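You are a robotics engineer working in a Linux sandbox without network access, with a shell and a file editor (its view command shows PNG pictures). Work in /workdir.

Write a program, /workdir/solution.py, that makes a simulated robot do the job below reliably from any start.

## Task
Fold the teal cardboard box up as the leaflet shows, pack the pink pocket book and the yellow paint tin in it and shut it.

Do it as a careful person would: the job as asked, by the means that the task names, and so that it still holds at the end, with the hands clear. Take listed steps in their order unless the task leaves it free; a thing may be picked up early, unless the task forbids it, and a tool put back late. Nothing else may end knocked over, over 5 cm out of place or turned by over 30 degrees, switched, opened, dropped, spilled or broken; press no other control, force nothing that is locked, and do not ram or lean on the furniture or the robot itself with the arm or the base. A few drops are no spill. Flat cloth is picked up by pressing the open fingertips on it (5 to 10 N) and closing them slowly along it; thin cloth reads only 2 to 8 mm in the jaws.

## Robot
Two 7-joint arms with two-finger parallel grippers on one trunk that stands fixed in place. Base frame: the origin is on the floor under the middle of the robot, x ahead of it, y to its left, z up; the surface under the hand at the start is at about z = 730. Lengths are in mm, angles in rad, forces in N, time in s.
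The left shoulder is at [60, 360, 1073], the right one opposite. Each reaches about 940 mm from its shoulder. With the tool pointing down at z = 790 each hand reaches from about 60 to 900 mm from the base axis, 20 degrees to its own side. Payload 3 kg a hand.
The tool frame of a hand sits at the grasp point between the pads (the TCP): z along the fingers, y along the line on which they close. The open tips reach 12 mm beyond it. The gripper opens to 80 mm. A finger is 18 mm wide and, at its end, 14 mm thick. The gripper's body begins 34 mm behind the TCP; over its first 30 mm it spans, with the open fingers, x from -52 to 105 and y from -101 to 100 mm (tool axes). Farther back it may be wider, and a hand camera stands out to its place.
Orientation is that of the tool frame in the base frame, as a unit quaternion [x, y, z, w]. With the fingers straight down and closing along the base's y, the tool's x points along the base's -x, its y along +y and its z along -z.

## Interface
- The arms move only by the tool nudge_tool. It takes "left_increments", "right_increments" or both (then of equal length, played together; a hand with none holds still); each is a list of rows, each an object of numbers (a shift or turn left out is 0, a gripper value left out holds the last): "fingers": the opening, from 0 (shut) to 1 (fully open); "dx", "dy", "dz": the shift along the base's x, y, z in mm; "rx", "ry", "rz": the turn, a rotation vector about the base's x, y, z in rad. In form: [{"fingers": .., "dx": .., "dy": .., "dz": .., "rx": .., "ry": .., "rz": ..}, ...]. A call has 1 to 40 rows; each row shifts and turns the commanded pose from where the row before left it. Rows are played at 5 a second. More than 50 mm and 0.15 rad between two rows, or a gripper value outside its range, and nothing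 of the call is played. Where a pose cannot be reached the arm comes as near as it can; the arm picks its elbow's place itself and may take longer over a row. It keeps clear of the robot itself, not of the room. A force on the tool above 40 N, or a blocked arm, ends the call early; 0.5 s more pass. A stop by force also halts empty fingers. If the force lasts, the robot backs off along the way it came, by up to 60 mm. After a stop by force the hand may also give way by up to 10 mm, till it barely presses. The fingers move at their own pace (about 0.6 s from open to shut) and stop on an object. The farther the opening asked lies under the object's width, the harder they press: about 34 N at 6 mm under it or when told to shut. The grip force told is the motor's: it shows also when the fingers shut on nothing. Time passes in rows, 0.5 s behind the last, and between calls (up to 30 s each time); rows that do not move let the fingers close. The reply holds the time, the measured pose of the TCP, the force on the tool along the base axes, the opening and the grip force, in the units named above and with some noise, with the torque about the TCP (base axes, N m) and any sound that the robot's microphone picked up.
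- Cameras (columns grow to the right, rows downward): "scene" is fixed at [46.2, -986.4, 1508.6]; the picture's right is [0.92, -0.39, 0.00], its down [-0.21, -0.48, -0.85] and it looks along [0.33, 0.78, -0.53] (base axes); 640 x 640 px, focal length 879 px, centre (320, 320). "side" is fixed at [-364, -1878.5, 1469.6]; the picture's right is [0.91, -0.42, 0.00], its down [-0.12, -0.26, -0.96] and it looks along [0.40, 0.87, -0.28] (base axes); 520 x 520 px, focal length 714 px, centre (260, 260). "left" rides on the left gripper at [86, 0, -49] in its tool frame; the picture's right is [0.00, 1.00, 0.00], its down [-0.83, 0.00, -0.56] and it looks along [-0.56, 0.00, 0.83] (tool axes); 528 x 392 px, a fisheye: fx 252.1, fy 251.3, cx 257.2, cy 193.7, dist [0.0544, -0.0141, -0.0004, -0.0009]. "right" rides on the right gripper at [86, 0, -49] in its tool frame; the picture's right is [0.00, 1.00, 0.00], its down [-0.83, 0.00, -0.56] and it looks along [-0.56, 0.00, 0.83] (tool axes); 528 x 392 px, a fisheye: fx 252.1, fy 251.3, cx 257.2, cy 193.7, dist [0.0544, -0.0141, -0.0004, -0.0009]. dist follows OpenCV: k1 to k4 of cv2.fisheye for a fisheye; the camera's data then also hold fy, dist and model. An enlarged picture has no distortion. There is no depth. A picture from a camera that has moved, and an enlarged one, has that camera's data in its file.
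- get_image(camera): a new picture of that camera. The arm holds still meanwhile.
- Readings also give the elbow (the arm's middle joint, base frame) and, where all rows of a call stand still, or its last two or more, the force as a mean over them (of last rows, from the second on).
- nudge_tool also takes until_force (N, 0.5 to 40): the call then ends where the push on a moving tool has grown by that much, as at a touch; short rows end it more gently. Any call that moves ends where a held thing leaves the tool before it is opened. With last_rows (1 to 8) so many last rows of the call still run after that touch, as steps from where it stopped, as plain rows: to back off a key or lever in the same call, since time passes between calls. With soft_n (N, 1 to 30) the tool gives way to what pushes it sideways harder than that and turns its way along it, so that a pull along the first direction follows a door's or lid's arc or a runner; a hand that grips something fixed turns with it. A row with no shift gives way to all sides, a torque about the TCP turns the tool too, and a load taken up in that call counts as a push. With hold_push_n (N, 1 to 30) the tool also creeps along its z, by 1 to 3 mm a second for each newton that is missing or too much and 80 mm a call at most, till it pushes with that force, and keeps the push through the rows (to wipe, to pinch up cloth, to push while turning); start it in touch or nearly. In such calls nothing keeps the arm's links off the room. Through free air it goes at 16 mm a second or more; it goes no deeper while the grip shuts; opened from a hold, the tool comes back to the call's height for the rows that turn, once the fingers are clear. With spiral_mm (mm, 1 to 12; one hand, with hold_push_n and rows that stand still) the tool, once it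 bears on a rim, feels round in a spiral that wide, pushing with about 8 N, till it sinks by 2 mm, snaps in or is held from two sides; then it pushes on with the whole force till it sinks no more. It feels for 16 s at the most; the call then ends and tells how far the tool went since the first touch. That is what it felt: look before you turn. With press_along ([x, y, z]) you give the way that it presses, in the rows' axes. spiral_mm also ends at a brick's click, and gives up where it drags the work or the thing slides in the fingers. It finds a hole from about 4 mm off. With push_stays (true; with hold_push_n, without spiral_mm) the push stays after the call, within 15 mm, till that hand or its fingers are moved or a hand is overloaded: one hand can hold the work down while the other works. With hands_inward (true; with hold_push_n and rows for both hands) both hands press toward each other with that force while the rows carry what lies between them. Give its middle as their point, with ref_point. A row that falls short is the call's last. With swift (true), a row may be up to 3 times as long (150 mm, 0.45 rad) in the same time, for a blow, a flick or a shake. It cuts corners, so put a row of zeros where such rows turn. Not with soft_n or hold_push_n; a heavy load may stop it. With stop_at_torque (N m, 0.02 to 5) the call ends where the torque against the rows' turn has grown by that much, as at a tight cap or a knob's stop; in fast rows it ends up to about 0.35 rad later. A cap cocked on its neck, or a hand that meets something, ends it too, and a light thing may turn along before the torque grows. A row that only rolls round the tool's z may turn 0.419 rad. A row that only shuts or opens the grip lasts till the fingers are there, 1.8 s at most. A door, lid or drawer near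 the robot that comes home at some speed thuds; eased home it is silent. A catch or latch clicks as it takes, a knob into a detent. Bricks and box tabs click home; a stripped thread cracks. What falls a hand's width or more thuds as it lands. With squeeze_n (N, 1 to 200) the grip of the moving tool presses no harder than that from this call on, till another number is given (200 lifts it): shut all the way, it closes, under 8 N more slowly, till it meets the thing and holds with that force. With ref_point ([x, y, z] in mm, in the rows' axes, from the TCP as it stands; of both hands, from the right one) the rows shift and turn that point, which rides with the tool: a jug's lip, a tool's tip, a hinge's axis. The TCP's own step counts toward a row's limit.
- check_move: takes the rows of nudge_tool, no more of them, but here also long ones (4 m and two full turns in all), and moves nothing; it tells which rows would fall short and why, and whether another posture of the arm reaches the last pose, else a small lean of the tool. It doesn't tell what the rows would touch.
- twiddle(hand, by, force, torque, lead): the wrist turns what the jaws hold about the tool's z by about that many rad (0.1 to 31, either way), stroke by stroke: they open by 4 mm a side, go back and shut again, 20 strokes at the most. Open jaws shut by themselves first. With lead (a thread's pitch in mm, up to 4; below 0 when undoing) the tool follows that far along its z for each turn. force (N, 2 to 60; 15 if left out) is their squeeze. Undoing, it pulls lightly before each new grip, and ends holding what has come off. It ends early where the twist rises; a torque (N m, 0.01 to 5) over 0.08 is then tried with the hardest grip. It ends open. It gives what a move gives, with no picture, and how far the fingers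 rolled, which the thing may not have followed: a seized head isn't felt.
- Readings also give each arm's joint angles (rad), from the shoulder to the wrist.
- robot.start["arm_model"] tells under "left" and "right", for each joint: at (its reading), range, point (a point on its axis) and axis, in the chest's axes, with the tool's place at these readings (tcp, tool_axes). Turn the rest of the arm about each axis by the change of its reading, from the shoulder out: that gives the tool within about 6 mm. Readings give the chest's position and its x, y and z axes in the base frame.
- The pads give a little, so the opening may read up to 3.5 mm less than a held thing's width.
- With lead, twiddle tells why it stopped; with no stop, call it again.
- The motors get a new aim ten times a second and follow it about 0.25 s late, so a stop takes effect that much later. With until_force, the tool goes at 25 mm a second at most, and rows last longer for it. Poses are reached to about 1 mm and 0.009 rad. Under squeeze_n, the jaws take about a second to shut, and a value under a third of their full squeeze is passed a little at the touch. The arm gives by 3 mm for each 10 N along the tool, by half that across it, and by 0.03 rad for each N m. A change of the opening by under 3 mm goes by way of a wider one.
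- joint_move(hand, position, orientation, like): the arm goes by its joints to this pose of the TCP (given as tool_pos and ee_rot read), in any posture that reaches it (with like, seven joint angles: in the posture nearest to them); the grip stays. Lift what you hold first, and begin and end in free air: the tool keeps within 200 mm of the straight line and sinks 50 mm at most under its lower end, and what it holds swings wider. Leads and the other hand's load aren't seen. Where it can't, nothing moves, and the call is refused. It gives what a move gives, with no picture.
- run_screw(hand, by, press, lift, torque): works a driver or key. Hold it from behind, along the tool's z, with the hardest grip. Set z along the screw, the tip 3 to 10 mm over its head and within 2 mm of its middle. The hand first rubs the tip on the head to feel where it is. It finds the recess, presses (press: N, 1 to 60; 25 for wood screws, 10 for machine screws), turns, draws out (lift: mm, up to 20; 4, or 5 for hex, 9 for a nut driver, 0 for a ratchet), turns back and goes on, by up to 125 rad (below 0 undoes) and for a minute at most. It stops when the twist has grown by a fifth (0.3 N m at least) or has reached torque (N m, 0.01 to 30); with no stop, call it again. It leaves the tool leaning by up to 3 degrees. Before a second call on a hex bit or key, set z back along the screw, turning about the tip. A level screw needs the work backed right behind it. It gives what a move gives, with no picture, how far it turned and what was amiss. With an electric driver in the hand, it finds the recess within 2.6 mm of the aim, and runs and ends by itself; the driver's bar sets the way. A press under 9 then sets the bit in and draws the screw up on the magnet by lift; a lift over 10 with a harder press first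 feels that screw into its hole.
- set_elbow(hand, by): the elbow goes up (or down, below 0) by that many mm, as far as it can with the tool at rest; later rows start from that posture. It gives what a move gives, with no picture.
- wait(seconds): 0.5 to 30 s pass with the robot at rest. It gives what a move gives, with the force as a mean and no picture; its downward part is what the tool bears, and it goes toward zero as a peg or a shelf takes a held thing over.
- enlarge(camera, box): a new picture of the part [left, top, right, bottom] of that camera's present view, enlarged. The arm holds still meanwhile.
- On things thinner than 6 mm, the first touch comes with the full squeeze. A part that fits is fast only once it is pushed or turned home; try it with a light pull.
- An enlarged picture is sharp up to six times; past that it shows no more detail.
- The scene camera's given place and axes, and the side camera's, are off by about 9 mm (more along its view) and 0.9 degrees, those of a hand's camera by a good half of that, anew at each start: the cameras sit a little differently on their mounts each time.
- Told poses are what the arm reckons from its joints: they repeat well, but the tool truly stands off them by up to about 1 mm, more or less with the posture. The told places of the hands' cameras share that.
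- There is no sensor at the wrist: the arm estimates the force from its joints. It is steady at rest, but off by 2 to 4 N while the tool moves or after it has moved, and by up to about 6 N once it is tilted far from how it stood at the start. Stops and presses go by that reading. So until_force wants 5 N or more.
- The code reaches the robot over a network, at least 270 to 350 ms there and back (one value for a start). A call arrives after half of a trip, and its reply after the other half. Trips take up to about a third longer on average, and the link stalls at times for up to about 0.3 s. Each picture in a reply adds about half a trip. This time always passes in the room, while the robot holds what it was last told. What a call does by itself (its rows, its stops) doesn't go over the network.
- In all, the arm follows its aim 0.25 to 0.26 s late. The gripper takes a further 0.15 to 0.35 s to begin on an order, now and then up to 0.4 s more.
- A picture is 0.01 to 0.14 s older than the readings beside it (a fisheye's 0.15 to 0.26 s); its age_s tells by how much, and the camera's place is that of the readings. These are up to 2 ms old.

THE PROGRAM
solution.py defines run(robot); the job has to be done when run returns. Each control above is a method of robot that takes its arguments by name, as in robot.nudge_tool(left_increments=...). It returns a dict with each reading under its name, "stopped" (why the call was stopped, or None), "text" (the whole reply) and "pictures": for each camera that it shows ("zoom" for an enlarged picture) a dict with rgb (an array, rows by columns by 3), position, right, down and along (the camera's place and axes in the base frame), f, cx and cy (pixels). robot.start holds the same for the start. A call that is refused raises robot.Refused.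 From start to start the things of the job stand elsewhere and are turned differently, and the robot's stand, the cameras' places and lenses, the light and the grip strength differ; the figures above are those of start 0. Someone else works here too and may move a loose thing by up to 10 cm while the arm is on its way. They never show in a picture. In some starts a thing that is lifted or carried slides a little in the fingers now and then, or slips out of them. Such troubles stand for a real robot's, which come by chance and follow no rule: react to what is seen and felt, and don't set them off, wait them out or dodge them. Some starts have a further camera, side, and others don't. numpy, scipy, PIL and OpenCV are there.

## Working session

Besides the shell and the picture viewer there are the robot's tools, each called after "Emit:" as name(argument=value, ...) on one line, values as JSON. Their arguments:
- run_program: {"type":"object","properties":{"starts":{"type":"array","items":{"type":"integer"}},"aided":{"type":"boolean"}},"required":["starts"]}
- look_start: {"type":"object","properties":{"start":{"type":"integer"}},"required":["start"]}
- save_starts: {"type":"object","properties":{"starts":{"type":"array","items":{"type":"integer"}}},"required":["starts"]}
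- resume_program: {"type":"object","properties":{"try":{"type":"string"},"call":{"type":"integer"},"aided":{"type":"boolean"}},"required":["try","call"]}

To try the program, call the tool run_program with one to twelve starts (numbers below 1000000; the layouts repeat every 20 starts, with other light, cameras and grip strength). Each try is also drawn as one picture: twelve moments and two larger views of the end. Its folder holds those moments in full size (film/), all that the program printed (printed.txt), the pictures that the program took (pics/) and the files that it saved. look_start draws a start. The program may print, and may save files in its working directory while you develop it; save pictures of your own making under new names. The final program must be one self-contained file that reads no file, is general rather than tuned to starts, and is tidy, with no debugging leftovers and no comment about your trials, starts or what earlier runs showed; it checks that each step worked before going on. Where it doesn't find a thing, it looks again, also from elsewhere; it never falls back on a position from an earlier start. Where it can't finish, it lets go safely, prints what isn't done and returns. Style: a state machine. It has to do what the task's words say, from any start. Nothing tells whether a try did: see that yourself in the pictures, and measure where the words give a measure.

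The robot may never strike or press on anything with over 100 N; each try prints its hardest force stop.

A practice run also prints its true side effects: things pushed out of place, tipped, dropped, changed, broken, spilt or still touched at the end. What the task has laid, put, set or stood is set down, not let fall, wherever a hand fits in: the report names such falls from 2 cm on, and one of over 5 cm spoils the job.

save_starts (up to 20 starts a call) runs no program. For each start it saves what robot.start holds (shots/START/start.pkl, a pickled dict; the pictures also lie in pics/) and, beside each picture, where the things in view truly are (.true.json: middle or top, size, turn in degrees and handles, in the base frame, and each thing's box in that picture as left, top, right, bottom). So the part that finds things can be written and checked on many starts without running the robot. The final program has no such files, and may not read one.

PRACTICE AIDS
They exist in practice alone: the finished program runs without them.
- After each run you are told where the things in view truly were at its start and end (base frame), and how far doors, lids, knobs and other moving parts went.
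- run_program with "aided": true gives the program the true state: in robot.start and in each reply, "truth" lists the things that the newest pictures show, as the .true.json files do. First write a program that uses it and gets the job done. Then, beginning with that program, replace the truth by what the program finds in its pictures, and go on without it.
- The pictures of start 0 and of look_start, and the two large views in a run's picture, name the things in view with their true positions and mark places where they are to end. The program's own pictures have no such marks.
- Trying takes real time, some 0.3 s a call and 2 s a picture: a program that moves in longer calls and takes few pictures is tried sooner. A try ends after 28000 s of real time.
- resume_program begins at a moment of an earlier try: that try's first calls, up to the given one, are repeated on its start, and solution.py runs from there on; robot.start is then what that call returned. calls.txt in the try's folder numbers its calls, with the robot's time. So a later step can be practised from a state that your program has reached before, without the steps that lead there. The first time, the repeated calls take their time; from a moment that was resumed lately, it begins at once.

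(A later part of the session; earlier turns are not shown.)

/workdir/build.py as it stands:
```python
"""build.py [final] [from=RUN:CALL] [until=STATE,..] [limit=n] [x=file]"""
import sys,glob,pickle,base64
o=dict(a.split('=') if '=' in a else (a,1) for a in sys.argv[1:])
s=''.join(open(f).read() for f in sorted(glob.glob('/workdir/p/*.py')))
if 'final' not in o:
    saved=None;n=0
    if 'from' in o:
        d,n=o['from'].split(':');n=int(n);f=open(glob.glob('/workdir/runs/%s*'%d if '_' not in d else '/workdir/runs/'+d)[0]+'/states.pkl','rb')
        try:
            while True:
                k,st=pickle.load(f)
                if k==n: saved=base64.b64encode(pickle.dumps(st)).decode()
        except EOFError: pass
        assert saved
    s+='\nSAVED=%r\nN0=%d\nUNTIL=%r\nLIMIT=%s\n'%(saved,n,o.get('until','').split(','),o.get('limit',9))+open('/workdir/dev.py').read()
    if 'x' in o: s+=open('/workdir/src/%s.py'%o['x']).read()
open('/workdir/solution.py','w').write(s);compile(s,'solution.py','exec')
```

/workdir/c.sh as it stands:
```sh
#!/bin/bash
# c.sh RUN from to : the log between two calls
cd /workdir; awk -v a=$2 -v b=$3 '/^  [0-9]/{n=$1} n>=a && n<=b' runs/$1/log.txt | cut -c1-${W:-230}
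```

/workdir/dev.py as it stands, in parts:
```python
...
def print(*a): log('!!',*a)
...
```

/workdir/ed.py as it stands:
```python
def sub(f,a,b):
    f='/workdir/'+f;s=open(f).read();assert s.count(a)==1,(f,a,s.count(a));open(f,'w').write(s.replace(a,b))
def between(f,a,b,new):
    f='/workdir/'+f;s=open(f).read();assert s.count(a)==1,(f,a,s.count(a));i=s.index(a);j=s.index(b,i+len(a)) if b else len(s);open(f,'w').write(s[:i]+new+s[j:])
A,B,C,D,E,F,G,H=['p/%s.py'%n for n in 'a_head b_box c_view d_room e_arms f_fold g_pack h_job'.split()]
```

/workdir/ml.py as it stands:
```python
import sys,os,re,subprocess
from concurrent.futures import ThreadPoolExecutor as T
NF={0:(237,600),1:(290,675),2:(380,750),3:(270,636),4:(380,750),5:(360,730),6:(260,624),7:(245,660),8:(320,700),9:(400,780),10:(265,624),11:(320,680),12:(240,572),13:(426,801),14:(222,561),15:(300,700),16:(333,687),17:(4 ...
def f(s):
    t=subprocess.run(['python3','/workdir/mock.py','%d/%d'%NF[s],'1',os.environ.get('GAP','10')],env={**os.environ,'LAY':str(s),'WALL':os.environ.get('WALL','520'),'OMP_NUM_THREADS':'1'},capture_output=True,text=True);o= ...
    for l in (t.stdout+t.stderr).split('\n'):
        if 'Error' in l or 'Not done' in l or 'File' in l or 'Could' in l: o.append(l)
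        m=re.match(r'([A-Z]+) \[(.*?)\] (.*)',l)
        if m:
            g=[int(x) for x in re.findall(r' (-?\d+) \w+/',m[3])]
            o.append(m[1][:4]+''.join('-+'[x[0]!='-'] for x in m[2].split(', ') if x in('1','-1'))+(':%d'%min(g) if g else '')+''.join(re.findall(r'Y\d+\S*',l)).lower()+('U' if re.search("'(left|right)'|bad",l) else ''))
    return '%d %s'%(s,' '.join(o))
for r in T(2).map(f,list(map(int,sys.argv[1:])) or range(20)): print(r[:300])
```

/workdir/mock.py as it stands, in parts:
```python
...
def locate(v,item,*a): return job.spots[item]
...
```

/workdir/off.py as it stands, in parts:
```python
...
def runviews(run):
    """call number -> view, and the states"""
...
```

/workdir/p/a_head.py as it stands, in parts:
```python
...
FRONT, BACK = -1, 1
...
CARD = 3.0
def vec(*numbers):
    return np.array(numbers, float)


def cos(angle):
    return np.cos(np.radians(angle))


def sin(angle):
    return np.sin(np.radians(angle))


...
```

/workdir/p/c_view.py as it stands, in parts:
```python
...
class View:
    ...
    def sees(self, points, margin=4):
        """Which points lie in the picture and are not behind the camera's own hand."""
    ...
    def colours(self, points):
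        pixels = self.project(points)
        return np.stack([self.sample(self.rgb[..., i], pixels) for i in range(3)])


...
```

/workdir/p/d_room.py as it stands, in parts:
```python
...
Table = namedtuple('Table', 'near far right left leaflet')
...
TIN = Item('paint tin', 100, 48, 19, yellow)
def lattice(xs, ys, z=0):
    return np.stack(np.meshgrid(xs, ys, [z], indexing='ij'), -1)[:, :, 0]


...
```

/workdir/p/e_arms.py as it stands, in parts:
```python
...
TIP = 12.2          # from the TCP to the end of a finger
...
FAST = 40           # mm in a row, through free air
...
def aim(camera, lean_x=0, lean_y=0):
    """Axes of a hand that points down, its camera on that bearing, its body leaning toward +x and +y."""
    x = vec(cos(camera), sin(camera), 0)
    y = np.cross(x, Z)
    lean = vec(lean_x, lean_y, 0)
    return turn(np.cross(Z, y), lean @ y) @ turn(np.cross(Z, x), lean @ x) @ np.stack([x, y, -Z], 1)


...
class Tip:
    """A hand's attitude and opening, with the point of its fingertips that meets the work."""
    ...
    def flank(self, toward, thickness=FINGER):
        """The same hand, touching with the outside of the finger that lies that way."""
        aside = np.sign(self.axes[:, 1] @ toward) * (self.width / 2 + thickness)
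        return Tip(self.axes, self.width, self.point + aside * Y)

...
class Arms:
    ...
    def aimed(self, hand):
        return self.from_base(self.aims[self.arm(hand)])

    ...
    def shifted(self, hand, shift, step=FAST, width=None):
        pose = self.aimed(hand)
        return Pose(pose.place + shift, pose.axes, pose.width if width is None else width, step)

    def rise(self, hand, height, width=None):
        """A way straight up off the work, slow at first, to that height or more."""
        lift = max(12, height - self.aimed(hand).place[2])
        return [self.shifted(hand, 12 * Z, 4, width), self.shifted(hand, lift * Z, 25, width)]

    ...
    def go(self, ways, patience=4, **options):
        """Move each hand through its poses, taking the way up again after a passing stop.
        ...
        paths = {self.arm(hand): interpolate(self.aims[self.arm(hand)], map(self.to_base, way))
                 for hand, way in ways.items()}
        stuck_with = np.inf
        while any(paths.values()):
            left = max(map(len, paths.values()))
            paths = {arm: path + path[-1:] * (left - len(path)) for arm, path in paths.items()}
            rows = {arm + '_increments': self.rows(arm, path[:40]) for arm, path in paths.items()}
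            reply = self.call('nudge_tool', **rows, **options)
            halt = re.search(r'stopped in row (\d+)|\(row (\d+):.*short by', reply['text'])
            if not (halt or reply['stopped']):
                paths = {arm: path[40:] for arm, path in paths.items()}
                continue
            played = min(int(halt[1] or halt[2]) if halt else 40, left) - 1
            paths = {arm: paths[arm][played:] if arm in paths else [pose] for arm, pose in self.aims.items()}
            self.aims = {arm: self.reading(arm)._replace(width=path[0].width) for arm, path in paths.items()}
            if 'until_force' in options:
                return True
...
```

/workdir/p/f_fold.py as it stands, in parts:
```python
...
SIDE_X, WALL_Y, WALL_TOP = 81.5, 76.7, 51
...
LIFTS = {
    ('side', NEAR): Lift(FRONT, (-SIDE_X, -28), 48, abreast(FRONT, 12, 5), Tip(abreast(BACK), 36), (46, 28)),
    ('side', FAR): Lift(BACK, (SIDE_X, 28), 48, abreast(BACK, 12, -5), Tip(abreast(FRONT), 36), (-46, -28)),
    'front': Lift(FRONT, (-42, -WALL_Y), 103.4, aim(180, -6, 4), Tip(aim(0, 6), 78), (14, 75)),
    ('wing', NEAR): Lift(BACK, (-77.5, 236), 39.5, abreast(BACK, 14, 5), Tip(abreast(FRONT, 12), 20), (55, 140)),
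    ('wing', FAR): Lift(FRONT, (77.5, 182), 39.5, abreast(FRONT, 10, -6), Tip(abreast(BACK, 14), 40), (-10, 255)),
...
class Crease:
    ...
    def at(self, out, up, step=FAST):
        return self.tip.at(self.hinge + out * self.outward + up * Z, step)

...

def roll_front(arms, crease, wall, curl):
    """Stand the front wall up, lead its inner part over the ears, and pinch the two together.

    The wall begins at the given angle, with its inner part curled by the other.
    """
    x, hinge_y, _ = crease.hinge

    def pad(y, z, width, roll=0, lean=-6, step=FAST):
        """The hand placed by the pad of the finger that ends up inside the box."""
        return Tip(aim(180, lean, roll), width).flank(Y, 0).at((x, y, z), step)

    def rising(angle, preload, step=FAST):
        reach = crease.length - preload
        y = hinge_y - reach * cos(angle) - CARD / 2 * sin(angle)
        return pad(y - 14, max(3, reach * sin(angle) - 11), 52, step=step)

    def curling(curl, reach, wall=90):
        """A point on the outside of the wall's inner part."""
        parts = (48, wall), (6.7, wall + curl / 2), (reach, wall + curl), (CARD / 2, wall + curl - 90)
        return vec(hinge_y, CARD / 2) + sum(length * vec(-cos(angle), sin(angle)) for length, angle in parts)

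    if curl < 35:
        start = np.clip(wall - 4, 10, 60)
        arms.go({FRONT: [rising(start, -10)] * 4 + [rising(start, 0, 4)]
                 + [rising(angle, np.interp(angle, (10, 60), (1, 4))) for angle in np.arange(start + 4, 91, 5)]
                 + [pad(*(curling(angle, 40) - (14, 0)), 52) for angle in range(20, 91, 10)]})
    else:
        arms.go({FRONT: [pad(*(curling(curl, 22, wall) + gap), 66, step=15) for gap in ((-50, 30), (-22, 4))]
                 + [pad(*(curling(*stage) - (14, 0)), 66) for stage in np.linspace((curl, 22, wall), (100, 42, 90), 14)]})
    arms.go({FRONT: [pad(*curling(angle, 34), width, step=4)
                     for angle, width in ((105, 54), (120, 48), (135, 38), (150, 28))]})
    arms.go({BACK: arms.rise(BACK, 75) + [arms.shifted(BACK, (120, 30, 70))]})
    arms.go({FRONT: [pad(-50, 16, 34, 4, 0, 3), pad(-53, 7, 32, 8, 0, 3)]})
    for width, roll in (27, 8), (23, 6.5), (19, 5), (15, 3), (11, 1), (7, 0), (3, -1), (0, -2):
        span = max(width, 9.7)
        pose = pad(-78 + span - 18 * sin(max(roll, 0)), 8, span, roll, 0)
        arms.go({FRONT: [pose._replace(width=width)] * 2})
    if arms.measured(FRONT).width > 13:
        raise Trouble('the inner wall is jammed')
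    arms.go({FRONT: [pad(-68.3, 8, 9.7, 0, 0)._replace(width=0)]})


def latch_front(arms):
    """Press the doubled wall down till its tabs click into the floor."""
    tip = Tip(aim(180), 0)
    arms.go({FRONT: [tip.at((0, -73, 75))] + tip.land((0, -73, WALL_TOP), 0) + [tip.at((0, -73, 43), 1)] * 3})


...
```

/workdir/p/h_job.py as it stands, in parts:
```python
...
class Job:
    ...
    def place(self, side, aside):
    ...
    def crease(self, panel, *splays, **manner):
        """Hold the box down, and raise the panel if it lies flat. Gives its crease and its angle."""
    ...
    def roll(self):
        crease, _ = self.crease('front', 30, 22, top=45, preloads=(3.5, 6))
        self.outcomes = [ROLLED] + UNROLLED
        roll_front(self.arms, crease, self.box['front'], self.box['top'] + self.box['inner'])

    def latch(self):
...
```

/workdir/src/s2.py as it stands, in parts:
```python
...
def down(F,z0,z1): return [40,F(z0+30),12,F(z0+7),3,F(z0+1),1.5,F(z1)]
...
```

```bash
cd /workdir && f(){ W=400 ./c.sh $1 $2 $3 | grep '^  [0-9]' | sed -E 's/stopped in row/row/; s/the force on the tool passed its limit//; s/ b\[[^|]*\|/ |/; s/; the comm.*//; s/\(the read.*//; s/\((left|right) hand\)//' | cut -c1-150; echo; }; f 073_start15 143 161; f 073_start12 181 197; f 073_start3 143 160; f 073_start12 215 219;  f 073_start12 228 243
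```

```text
  143 f[-36 -163 84] e[-0.9 -0.9 0.6] F[-1 -3 1] w6 | fr=26 to=23 in=14
  144 f[-35 -200 51] e[-0.2 0.7 0.4] F[2 0 0] w7 | fr=6 to=6 in=-1
  145 f[-35 -72 70] e[-0.2 1.4 1.8] F[3 -1 1] w52 | fr=89 to=71 in=13 eFf=95 sN=86 eNf=95
  146 f[-36 -65 37] e[-0.6 2.2 1.6] F[-1 1 5] w29 | to=97 in=46 sF=90 eFf=90 sN=90 eNf=90
  147 | y=24 in=47
  148 f[-42 -66 21] e[0.3 0.7 -0.3] F[1 -2 -1] w33 | x=479 y=26 to=94 in=61 ti=1 z=2
  149 f[-41 -65 23] e[0.6 0.6 1.2] F[2 -2 0] w31 | y=23 to=90 in=67 sF=89 z=1 sN=89 ## row 2 : the held thing left the tool
  150 f[-42 -65 22] e[0.4 -0.1 0.3] F[2 -2 2] w27 | y=22 to=91 in=71 ti=0
  151 f[-42 -67 23] e[-0.2 0.4 1.7] F[1 0 1] w24 | to=76 in=88 eNb=85 z=0 ## row 2 : the held thing left the tool
  152 f[-41 -67 22] e[0.7 -0.1 0.2] F[1 -2 1] w23 | to=80 in=86
  153 f[-42 -69 22] e[0.3 -0.1 0.6] F[1 0 2] w18 | to=75 in=95 z=1
  154 f[-41 -71 20] e[0.6 -0.6 -0.2] F[1 0 0] w15 | x=481 to=70 in=108 eFb=85
  155 f[-42 -73 20] e[0.5 -0.4 0.2] F[1 0 1] w11 | y=23 z=0
  156 f[-41 -73 20] e[0.8 0.3 0.2] F[0 -1 2] w9 | to=71 z=1
  157 f[-41 -73 20] e[0.8 0.2 0.4] F[1 0 1] w9 | ya=-178 ba=-1 ti=1 z=2
  158 f[-41 -73 20] e[0.9 0.3 0.4] F[0 -1 4] w9 | ti=2 z=3
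  159 f[-41 -73 20] e[0.8 -0. 0.2] F[1 -1 0] w9 | ba=-0 ti=0 z=1
  160 | y=32 fr=88 to=70 in=84 z=0
  161 | x=478 y=36 in=82 ba=1 li=1 ti=10 z=42

  181 f[-35 -200 51] e[-0.2 0.4 0.6] F[-1 -1 0] w7 |
  182 f[-35 -71 70] e[0.4 1. 1.2] F[1 -1 3] w52 | fr=81 to=79 in=13 eFf=89 eNf=89
  183 f[-35 -64 38] e[0.2 1.9 2.1] F[0 1 4] w28 | fr=90 to=98 in=47 sN=90 sF=90 eFf=90
  184 | y=-33
  185 f[-41 -66 21] e[1. 0.9 -0. ] F[0 0 0] w36 | x=342 y=-35 fr=86 to=48 in=99 z=3
  186 f[-41 -65 22] e[0.8 0.1 0.2] F[-1 0 0] w26 | y=-31 fr=88 to=65 in=98 eFb=85 ti=1 ## row 2 : the held thing left the tool
  187 f[-42 -65 22] e[-0.2 -0.1 -0.1] F[-2 0 0] w31 | x=341 y=-32 to=69 in=89 sN=89 ti=0 z=1 eNb=86
  188 f[-42 -67 22] e[0.2 0.5 0.5] F[-2 0 0] w22 | y=-31 to=73 in=94 ti=1 z=2
  189 f[-42 -69 22] e[-0.1 0.1 0.5] F[-1 -1 1] w19 | y=-32 to=75 in=95
  190 f[-42 -70 21] e[-0.1 0.7 0.3] F[-1 1 2] w15 | fr=89 to=72 in=102 sF=89 ti=0 z=1
  191 f[-42 -72 20] e[-0.3 0.5 0. ] F[0 -1 0] w11 | to=70 in=108
  192 f[-42 -73 20] e[-0. -0.1 0.1] F[-1 1 0] w9 | in=110
  193 f[-42 -74 20] e[-0.2 -0.3 -0. ] F[0 -1 0] w9 | ba=-1 ti=1 z=2
  194 f[-42 -74 20] e[-0.2 -0.2 0.1] F[1 1 0] w9 | ti=2 z=3
  195 f[-42 -72 20] e[-0.1 0.8 -0.3] F[0 0 0] w9 | y=-31 ba=-0 ti=0 z=1
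  196 f[303 -104 20] e[-0.1 0.5 0. ] F[0 0 1] w31 | y=-40 ya=1 fr=88 in=85 z=0
  197 f[303 -105 80] e[-0.2 -0.2 0.1] F[-2 1 -1] w31 | x=339 y=-45 to=67 in=83 ba=1 li=2 ti=10 z=39

  143 f[-35 -196 14] e[-0.4 -3.5 0.3] F[-1 -11 3] w4 |
  144 f[-36 -163 84] e[-0.6 -0.9 0.6] F[-1 -5 2] w5 | fr=26 in=14 to=23
  145 f[-36 -200 51] e[-0.6 1. 0.6] F[-1 -1 0] w5 | fr=8 in=1 to=7
  146 f[-35 -72 70] e[-0.3 1. 1.7] F[-3 -2 5] w52 | fr=89 in=13 eFf=93 to=71 eNf=93
  147 f[-35 -65 38] e[0.2 1.8 2.1] F[-3 0 5] w28 | in=45 sF=90 eFf=90 to=98 sN=90 eNf=90
  148 | y=10
  149 f[-42 -66 23] e[-0.1 1.2 1.5] F[1 -1 4] w32 | x=403 y=11 in=56
  150 f[-42 -65 23] e[0.4 0.6 0.9] F[-1 -2 3] w27 | y=7 in=67 z=1 to=92
  151 f[-42 -66 22] e[-0.2 1.4 0.9] F[-1 -1 3] w24 | in=79 sF=89 z=0 to=85 sN=89
  152 f[-42 -68 23] e[-0. 1.3 1.8] F[0 0 3] w19 | in=92 to=77
  153 f[-42 -69 23] e[0.1 1.7 2.1] F[-2 0 0] w16 | y=6 in=102 to=71 ## row 2 : the held thing left the tool
  154 f[-41 -70 22] e[0.7 0.3 1.6] F[0 0 5] w9 | x=404 fr=90 in=111 eFb=84 eNb=85 to=69
  155 f[-41 -73 20] e[0.6 -0. -0.3] F[-2 0 0] w11 | y=8 fr=90 in=100 to=79
  156 f[-41 -73 20] e[0.6 0.3 -0.1] F[-2 0 0] w9 | z=1 ## heard: click, click
  157 f[-41 -73 20] e[0.5 0.3 -0.1] F[-1 0 0] w9 | ba=-1 ti=1 z=2
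  158 f[-41 -74 20] e[0.7 -0.1 0.2] F[-1 0 0] w9 | ti=2 z=3
  159 f[-41 -73 20] e[0.5 -0.3 -0.1] F[-1 0 0] w9 | ba=-0 ti=0 z=1
  160 | z=0

  216 | z=0
  217 f[-35 -77 62] e[-0.4 -0.4 0.6] F[1 -2 2] w66 | fr=74 to=55 in=61 sN=89 sF=90 eFf=104 eNf=101
  218 f[-34 -66 58] e[1.3 0.2 22.9] F[1 2 0] w49 | y=-24 fr=72 to=22 in=97 sN=88 sF=88 eFf=88 z=1 eNf=88 ## row 9 :  at 46 N 
  219 f[-34 -66 55] e[0.7 0.2 19.4] F[-2 0 1] w48 | y=-25 fr=74 to=16 in=106 sN=89 sF=89 ## row 4 :  at 47 N 

  228 |
  229 f[-36 -77 62] e[-0.8 -0. 0.5] F[0 -1 3] w66 | fr=73 to=51 in=65 sN=89 sF=88 eFf=96 eNf=99
  230 f[-35 -65 61] e[0.2 1.3 25.2] F[0 0 3] w47 | y=-16 fr=75 sN=87 sF=87 eFf=88 z=1 eNf=88 ## row 9 :  at 44 N 
  231 f[-36 -66 35] e[-0.9 0.1 -0.8] F[-1 1 1] w28 | fr=88 to=63 in=93 sN=89 sF=89 eFf=89 z=0 eNf=89
  232 | y=-20 in=87
  233 f[-42 -67 20] e[-0.1 0.4 -0.8] F[-1 0 0] w32 | x=361 y=-23 to=68 sN=88 sF=88
  234 f[-42 -66 22] e[-0.3 -0.4 -0.4] F[0 -1 0] w31 | y=-21 in=91 z=1
  235 f[-42 -67 21] e[-0.1 0.2 -0.2] F[-1 0 1] w23 | y=-19 fr=89 to=70 in=96
  236 f[-42 -69 20] e[0.3 0.2 -0.7] F[-1 1 2] w22 | y=-20
  237 f[-42 -71 21] e[-0.3 -0.2 0. ] F[0 1 0] w15 | in=103
  238 f[-42 -72 20] e[0.1 0.3 -0.2] F[-1 0 0] w10 | y=-19 fr=90 in=109 ## row 2 : the held thing left the tool
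  239 f[-42 -72 20] e[0. 0.5 -0.1] F[-1 1 1] w11 | in=108
  240 f[-42 -73 20] e[0.3 0.3 0.2] F[-1 1 1] w9 | x=362 ya=-0 to=73
  241 f[-42 -72 20] e[-0.4 0.9 0.3] F[0 0 0] w9 | ba=-1 ti=1 z=2
  242 f[-42 -73 20] e[0.2 0.4 0.4] F[-2 1 0] w9 | z=3
  243 f[-42 -73 20] e[0.4 0.3 0.2] F[-1 0 1] w9 | ti=0 z=1
```

```bash
cd /workdir && python3 - <<'E'
from ed import *
between(F,"def roll_front(arms, crease, wall, curl):","def latch_front",'''def pad(y, z, width, roll=0, lean=-6, step=FAST):
    """The hand astride the front wall, placed by the pad of the finger that ends up inside the box."""
    return Tip(aim(180, lean, roll), width).flank(Y, 0).at((LIFTS['front'].hinge[0], y, z), step)


def inner_wall(curl, reach):
    """The y and z of a point on the front wall's inner part, when the wall stands and is curled by that angle."""
    parts = (6.7, curl / 2), (reach, curl), (CARD / 2, curl - 90)
    return vec(-WALL_Y, WALL_TOP - CARD / 2) + sum(length * vec(sin(angle), cos(angle)) for length, angle in parts)


def curl_front(arms, crease, start):
    """Stand the front wall up, and lead its inner part over the ears."""
    def rising(angle, preload, step=FAST):
        reach = crease.length - preload
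        y = crease.hinge[1] - reach * cos(angle) - CARD / 2 * sin(angle)
        return pad(y - 14, max(3, reach * sin(angle) - 11), 52, step=step)

    start = np.clip(start - 4, 10, 60)
    arms.go({FRONT: [rising(start, -10)] * 4 + [rising(start, 0, 4)]
             + [rising(angle, np.interp(angle, (10, 60), (1, 4))) for angle in np.arange(start + 4, 91, 5)]})
    arms.go({FRONT: [pad(*(inner_wall(curl, 40) - (14, 0)), 52) for curl in range(20, 91, 10)]
             + [pad(*inner_wall(curl, 34), width, step=4)
                for curl, width in ((105, 54), (120, 48), (135, 38), (150, 28))]})


def recurl_front(arms, start):
    """Stand up a front wall that is curled by that angle, and draw the rim of its inner part down."""
    rims = [inner_wall(curl, 49) for curl in np.linspace(start, 145, 14)]
    overlap = max(14, rims[0][1] - 38)
    height = max(8, rims[0][1] - overlap)
    arms.go({FRONT: [pad(-52, 75, 80), pad(-52, 12, 80, step=12), pad(1.5, height, 80, step=4)]})
    way = [pad(y - 0.8, max(7, z - overlap), y + 76.5, 4) for y, z in rims]
    arms.go({FRONT: [way[0]._replace(step=2)] * 3 + way})


def pinch_front(arms):
    """Close the front wall's two parts on the ears, and stroke them down till the tabs click."""
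    arms.go({BACK: arms.rise(BACK, 75) + [arms.shifted(BACK, (120, 30, 70))]})
    arms.go({FRONT: [pad(-50, min(16, arms.aimed(FRONT).place[2] - TIP), 34, 4, 0, 3), pad(-53, 7, 32, 8, 0, 3)]})
    for width, roll, height in (27, 8, 8), (23, 6.5, 9), (19, 5, 11), (15, 3, 13), (11, 1, 15):
        arms.go({FRONT: [pad(-78 + width - 18 * sin(roll), height, width, roll, 0)] * 2})
    high, low, clicks = pad(-68.3, 15, 9.7, 0, 0, 3), pad(-68.3, 4, 9.7, 0, 0, 1), arms.clicks
    for squeeze in 8, 12, 16:
        if arms.clicks == clicks:
            arms.go({FRONT: [arms.shifted(FRONT, 0, width=12)] * 3 + [high._replace(width=12)]
                     + [high._replace(width=0)] * 4 + [low._replace(width=0)]}, squeeze_n=squeeze)
    arms.go({FRONT: [arms.shifted(FRONT, 2 * Z, width=width) for width in (12, 16, 24, 40, 60, 60)]}, squeeze_n=200)


''')
sub(H,"        roll_front(self.arms, crease, self.box['front'], self.box['top'] + self.box['inner'])\n",'''        curl = self.box['top'] + self.box['inner']
        if curl < 55:
            curl_front(self.arms, crease, self.box['front'])
        else:
            recurl_front(self.arms, curl)
        pinch_front(self.arms)
''')
E
grep -B1 '== 164' runs/073_start15/log.txt | cut -c1-100; python3 ml.py 5; python3 build.py from=073_start15:164 until=WING,PLACE,LATCH limit=2
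```

```text
   seen fr=51.5 to=64.7(+11.2) in=48.9(-13.1) sN=87.1 eNf=94.7(+8.6) eNb=86.0 sF=84.7 eFf=92.8(+7.2)
== 164 t=357 ROLL 
5 
```

Emit:
resume_program(try="073_start15", call=164, aided=true)

```text
start 15: the program ran to its end; ended at 419 s after 23 calls; force stops 3, the hardest at 40 N; side effects: none; picture: runs/074_start15/film.png
truly, at the start (base frame, mm): teal cardboard box middle [454.0, 91.0, 731.0], turned -168.0 degrees; pink pocket book middle [503.0, 390.0, 740.0], turned -37.0 degrees; teal cardboard box inside top [455.0, 89.0, 733.0], turned -168.0 degrees; yellow paint tin middle [690.0, 389.0, 739.0], turned -134.0 degrees; teal cardboard box left back ear middle [579.0, 16.0, 731.0], turned to 0.0 degrees (shut 90.0, open 0.0); teal cardboard box back wall middle [476.0, -8.0, 731.0], turned to -0.0 degrees (shut 90.0, open 0.0); teal cardboard box left lid wing middle [590.0, -83.0, 731.0], turned to 0.0 degrees (shut 90.0, open 0.0); teal cardboard box inner wall middle [421.0, 242.0, 731.0], turned to 0.0 degrees (shut 90.0, open 0.0); teal cardboard box lid middle [496.0, -101.0, 731.0], turned to 0.0 degrees (shut 90.0, open 0.0); teal cardboard box left side middle [557.0, 114.0, 731.0], turned to -0.0 degrees (shut 90.0, open 0.0); teal cardboard box wall top middle [427.0, 216.0, 731.0], turned to -0.0 degrees (shut 90.0, open 0.0); teal cardboard box right back ear middle [373.0, -30.0, 731.0], turned to 0.0 degrees (shut 90.0, open 0.0); teal cardboard box left front ear middle [535.0, 214.0, 731.0], turned to -0.0 degrees (shut 90.0, open 0.0); teal cardboard box front wall middle [433.0, 189.0, 731.0], turned to -0.0 degrees (shut 90.0, open 0.0); teal cardboard box right lid wing middle [404.0,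 -124.0, 731.0], turned to 0.0 degrees (shut 90.0, open 0.0); teal cardboard box lid flap middle [516.0, -190.0, 731.0], turned to 0.0 degrees (shut 90.0, open 0.0)
truly, at the end (base frame, mm): teal cardboard box middle [477.0, 36.0, 732.0], turned 179.0 degrees; pink pocket book middle [503.0, 390.0, 740.0], turned -37.0 degrees; teal cardboard box inside top [477.0, 34.0, 733.0], turned 179.0 degrees; yellow paint tin middle [690.0, 389.0, 739.0], turned -134.0 degrees; teal cardboard box inner wall middle [479.0, 119.0, 784.0], turned to 62.3 degrees (shut 90.0, open 0.0); teal cardboard box wall top middle [480.0, 142.0, 773.0], turned to 45.1 degrees (shut 90.0, open 0.0); teal cardboard box front wall middle [479.0, 127.0, 750.0], turned to 51.7 degrees (shut 90.0, open 0.0); teal cardboard box left front ear middle [533.0, 110.0, 758.0], turned to 85.5 degrees (shut 90.0, open 0.0); teal cardboard box right front ear middle [425.0, 112.0, 758.0], turned to 86.1 degrees (shut 90.0, open 0.0); teal cardboard box lid middle [473.0, -161.0, 731.0], turned to 0.2 degrees (shut 90.0, open 0.0); teal cardboard box left back ear middle [532.0, -41.0, 758.0], turned to 84.6 degrees (shut 90.0, open 0.0); teal cardboard box left lid wing middle [568.0, -166.0, 732.0], turned to 0.5 degrees (shut 90.0, open 0.0); teal cardboard box back wall middle [475.0, -65.0, 732.0], turned to -0.2 degrees (shut 90.0, open 0.0); teal cardboard box right back ear middle [419.0, -39.0, 758.0], turned to 84.6 degrees (shut 90.0, open 0.0); teal cardboard box lid flap middle [471.0, -251.0, 732.0], turned to 0.1 degrees (shut 90.0, open 0.0); teal cardboard box left side middle [561.0, 34.0, 756.0], turned to 85.8 degrees (shut 90.0, open 0.0)
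truly, parts that move: teal cardboard box left back ear turns from 90 (shut) to 0 (open) degrees: 0 at the start, -15.6 to 85.8 on the way, 84.6 at the end; teal cardboard box back wall turns from 90 (shut) to 0 (open) degrees: -0 at the start, -2.4 to 1 on the way, -0.2 at the end; teal cardboard box left lid wing turns from 90 (shut) to 0 (open) degrees: 0 at the start, 0 to 0.5 on the way, 0.5 at the end; teal cardboard box inner wall turns from 90 (shut) to 0 (open) degrees: 0 at the start, -0.6 to 108.8 on the way, 62.3 at the end; teal cardboard box lid turns from 90 (shut) to 0 (open) degrees: 0 at the start, -1.1 to 1.3 on the way, 0.2 at the end; teal cardboard box left side turns from 90 (shut) to 0 (open) degrees: -0 at the start, -0 to 143.3 on the way, 85.8 at the end; teal cardboard box wall top turns from 90 (shut) to 0 (open) degrees: -0 at the start, -0 to 97.2 on the way, 45.1 at the end; teal cardboard box right back ear turns from 90 (shut) to 0 (open) degrees: 0 at the start, -13.2 to 86 on the way, 84.6 at the end
```

```bash
cd /workdir && cat > f.sh <<'E'
#!/bin/bash
# f.sh RUN a b : per-call log, FRONT hand only
cd /workdir; W=400 ./c.sh $1 $2 $3 | grep -E '^  [0-9]|^==|^!!' | sed -E 's/stopped in row/row/; s/the force on the tool passed its limit//; s/ b\[[^|]*\|/ |/; s/; the comm.*//; s/\(the read.*//; s/\((left|right) hand\)//' | cut -c1-150
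E
chmod +x f.sh; ./f.sh 074_start15 168 200
cat > tmp/t5.py <<'E'
exec(open('/workdir/off.py').read())
ims=[]
for run,n in(('073_start3',273),('073_start12',387)):
    V,S=runviews(run);n=min(k for k in V if k>=n);v=V[n]();T=Table(*S[-1][1][1]['table'][2]);print(n,T[:4],locate(v,TIN,T,3))
    t=v.T['yellow paint tin'];P=vec(*t['centre'][:2],752)+lattice(np.arange(-90,90,.5),np.arange(-70,70,.5));c=v.colours(P)
    m=TIN.colour(*c)&v.sees(P,margin=0);im=np.moveaxis(c,0,-1);ims+=[np.clip(im*1.5,0,255),np.dstack([m*255]*3)]
Image.fromarray(np.hstack(ims).astype('u1')).save('/workdir/tmp/a.png')
E
python3 tmp/t5.py; grep -h '   table' runs/07[13]_start14/log.txt runs/073_start7/log.txt | cut -c1-60 | uniq
```

```text
  169 |
  170 f[-37 -43 33] e[-1.8 -4.5 -1.3] F[-2 -13 -1] w80 | fr=83 to=52 in=59 eFf=89 eNf=89
  171 f[-37 -58 21] e[-1.7 1. 0.2] F[1 4 2] w39 | y=38 fr=88 to=35 in=105
  172 | to=39 in=104 ba=-2 ti=4 z=6
  173 f[-43 -68 21] e[-1.3 -0.6 -0.4] F[0 0 -1] w46 | x=478 y=44 fr=72 to=52 in=61 ba=0 eFf=87 eNf=87 ti=0 z=1 ## row 5 : the held thing left the tool
  174 f[-42 -67 21] e[-0.5 0.4 -0.1] F[0 -1 -1] w32 | y=35 fr=69 in=62 sN=87
  175 f[-42 -65 22] e[-0.5 -0.1 -0.3] F[-1 -1 -1] w29 | y=31 fr=70 to=29 in=87 ba=-2 li=-1 ti=3 z=6
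  176 f[-43 -67 22] e[-0.7 0.2 -0.2] F[1 1 0] w27 | to=19 in=98 ti=6 z=10
  177 f[-43 -69 24] e[-0.5 -0.3 -0.3] F[-1 0 0] w27 | y=33 ti=7 z=13
  178 f[-42 -70 25] e[-0.4 0.3 -0.4] F[1 -1 0] w27 | y=34 sF=87 ti=9 z=17
  179 f[-42 -72 27] e[-0.2 0.2 0.2] F[1 1 0] w27 | y=36 ti=11 z=22
  180 f[-42 -73 20] e[0.2 0.3 3.8] F[-1 -1 8] w28 | x=479 fr=69 to=28 in=90 z=15
  181 f[-42 -73 20] e[-0.4 0.2 3.4] F[-3 -1 8] w28 | fr=68 to=29 in=89 ti=10 z=14 sN=88
  182 f[-42 -73 19] e[-0.4 0.5 3.1] F[-1 -4 11] w28 | sF=88 z=13
  183 f[-43 -73 19] e[-0.6 0.1 0.9] F[2 0 1] w60 | x=477 fr=58 to=45 in=74 ba=-0 li=0 ti=0 z=1
== 183 t=413 INSPECT 
  184 | fr=52 in=62 sF=86 eFf=86 eNf=86 sN=85
  185 f[490 -150 170] e[-0.5 0. -0.3] F[0 0 0] w80 |
== 187 t=418 ROLL 
274 (np.float64(240.0), np.float64(633.0), np.float64(-309.0), np.float64(546.0)) Spot(place=array([418.06,   7.63, 733.  ]), yaw=180.0, whole=False)
388 (np.float64(240.0), np.float64(558.0), np.float64(-312.0), np.float64(537.0)) Spot(place=array([335.29,  -9.56, 733.  ]), yaw=90.0, whole=False)
   table [ 189.  516. -309.  540.] goal [315. -27. 730.] [(a
   table [ 240.  624. -315.  537.] goal [399.  -29.2 730. ] 
```

View /workdir/tmp/a.png

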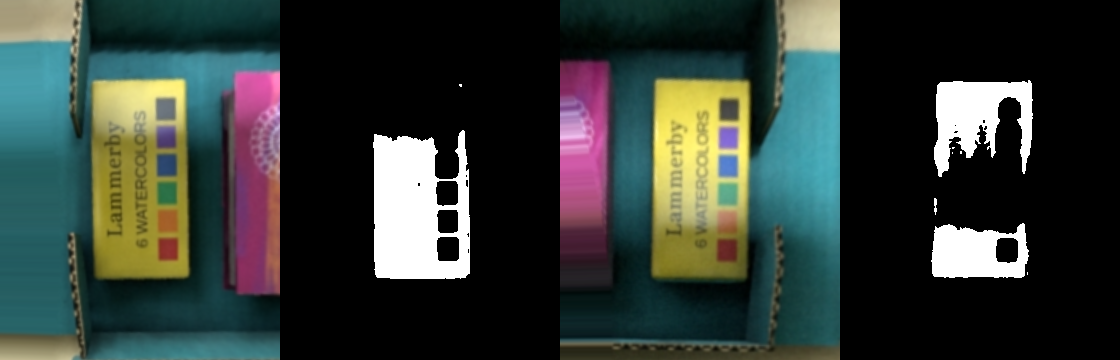

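```bash
cd /workdir && wc -l p/*.py && cat p/a_head.py p/b_box.py
```

```text
   48 p/a_head.py
  115 p/b_box.py
  155 p/c_view.py
  115 p/d_room.py
  210 p/e_arms.py
  211 p/f_fold.py
  117 p/g_pack.py
  416 p/h_job.py
 1387 total
"""Fold the teal mailer box, pack the pocket book and the paint tin in it, and shut it.

Lengths are in mm and angles in degrees. The box frame has its origin on the table under the
middle of the box's floor, x away from the robot, y toward the lid and z up. It is mirrored when
the lid lies to the robot's right, so one description of each step serves both cases. FRONT is
the hand on the front wall's side and BACK the hand on the lid's side.
"""
import re
from collections import Counter, namedtuple
from contextlib import suppress
from enum import Enum

import cv2
import numpy as np
from scipy.ndimage import map_coordinates
from scipy.optimize import least_squares
from scipy.spatial.distance import cdist
from scipy.spatial.transform import Rotation

X, Y, Z = np.eye(3)
NEAR, FAR = -1, 1
FRONT, BACK = -1, 1
RIGHT, LEFT = -1, 1
TABLE_Z = 730.0
CARD = 3.0


def vec(*numbers):
    return np.array(numbers, float)


def cos(angle):
    return np.cos(np.radians(angle))


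def sin(angle):
    return np.sin(np.radians(angle))


def wrap(angle, period=360):
    return (angle + period / 2) % period - period / 2


def turn(axis, angle):
    """Matrix of a turn about a unit axis."""
    return cv2.Rodrigues(np.radians(angle) * vec(*axis))[0]


# ---------------------------------------------------------------- the box's shape

class Panel:
    """A flat, convex part of the blank. Its outline begins with the two ends of its crease."""

    def __init__(self, parent, outline):
        self.parent = parent
        self.corners = np.array([(x, y, CARD / 2) for x, y in outline])
        edges = np.roll(self.corners, -1, 0) - self.corners
        lengths = np.linalg.norm(edges, axis=1)
        normals = np.cross(edges, Z) / lengths[:, None]
        self.normals = normals * np.sign((self.corners[0] - self.corners.mean(0)) @ normals[0])
        self.axis = np.cross(Z, self.normals[0])
        marks = [(i, along / length) for i, length in enumerate(lengths)
                 for along in np.linspace(3, length - 3, int(length / 6))]
        self.rim = np.array([self.corners[i] + share * edges[i] for i, share in marks])
        self.rim_normals = np.array([self.normals[i] for i, _ in marks])


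def symmetric(half):
    """Outline of a panel on the blank's long axis, from the half with positive x."""
    mirrored = [(-x, y) for x, y in half]
    return mirrored[:1] + half + mirrored[:0:-1]


def blank_panels():
    panels = {
        'floor': Panel(None, symmetric([(81.5, -76.6), (81.5, 76.7)])),
        'front': Panel('floor', symmetric([(82.7, -76.6), (82.7, -124.6)])),
        'top': Panel('front', symmetric([(78.5, -124.6), (78.5, -131.3)])),
        'inner': Panel('top', symmetric([(78.5, -131.3), (76.2, -177.2)])),
        'back': Panel('floor', symmetric([(82.7, 76.7), (82.7, 124.6)])),
        'lid': Panel('back', symmetric([(77.5, 124.6), (77.5, 267.6)])),
        'flap': Panel('lid', symmetric([(72, 267.6), (60.5, 307.5)])),
    }
    for side in (NEAR, FAR):
        for name, parent, outline in (
                (('side', side), 'floor', [(81.5, -73), (81.5, 73), (129.5, 73), (129.5, -73)]),
                (('ear', side, FRONT), ('side', side),
                 [(85, -73), (128, -73), (128, -112), (117.5, -132.7), (85, -132.7)]),
                (('ear', side, BACK), ('side', side),
                 [(85, 73), (128, 73), (128, 108.5), (118, 128.2), (85, 128.2)]),
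                (('tab', side), 'inner', [(29, -177.2), (61, -177.2), (60, -180.2), (30, -180.2)]),
                (('wing', side), 'lid',
                 [(77.5, 260.8), (77.5, 130.6), (86, 132), (100, 144.8), (117.5, 174), (117.5, 245.3)])):
            panels[name] = Panel(parent, [(side * x, y) for x, y in outline])
    return panels


PANELS = blank_panels()


class Box:
    """Where the box lies ('x', 'y', 'yaw') and how far each panel is folded."""

    def __init__(self, state):
        self.state = {**dict.fromkeys(PANELS, 0.0), **state}
        self.origin = vec(state['x'], state['y'], TABLE_Z)
        self.mirror = 1 if cos(state['yaw']) > 0 else -1
        self.axes = turn(Z, state['yaw']) @ np.diag([self.mirror, 1, 1])

    def __getitem__(self, name):
        return self.state[name]

    def changed(self, values):
        return Box({**self.state, **dict(values)})

    def to_base(self, points):
        return self.origin + points @ self.axes.T

    def from_base(self, points):
        return (points - self.origin) @ self.axes

    def frames(self):
        """For each panel, the turn and shift that take its flat points to the base frame."""
        frames = {None: (self.axes, self.origin)}
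        for name, panel in PANELS.items():
            axes, shift = frames[panel.parent]
            folded = axes @ turn(panel.axis, self[name])
            frames[name] = folded, shift + (axes - folded) @ panel.corners[0]
        return frames

    def corners(self):
        frames = self.frames()
        return np.concatenate([panel.corners @ frames[name][0].T + frames[name][1]
                               for name, panel in PANELS.items()])

    def cast(self, eye, rays):
        """How far each ray goes to the card, and whether it meets a teal face or a cut edge."""
        depth, teal = np.full(len(rays), np.inf), np.zeros(len(rays), bool)
        frames = self.frames()
        for name, panel in PANELS.items():
            axes, shift = frames[name]
            normals = np.vstack([Z, -Z, panel.normals])
            offsets = np.r_[CARD, 0, np.sum(panel.normals * panel.corners, 1)]
            speed = rays @ axes @ normals.T + 1e-12
            reach = (offsets - normals @ ((eye - shift) @ axes)) / speed
            entries = np.where(speed < 0, reach, 0)
            entry = entries.max(1)
            hit = (entry < np.where(speed > 0, reach, np.inf).min(1)) & (entry < depth)
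            depth[hit] = entry[hit]
            teal[hit] = np.isin(entries[hit].argmax(1), PRINTED[name])
        return depth, teal


def printed_faces(name):
    """Faces of a panel's slab that are teal: its two sides and the edges that are creases."""
    panel = PANELS[name]
    children = [child for child in PANELS.values() if child.parent == name]
    return [0, 1, 2] + [2 + np.argmin(panel.normals @ child.normals[0]) for child in children]


PRINTED = {name: printed_faces(name) for name in PANELS}
```

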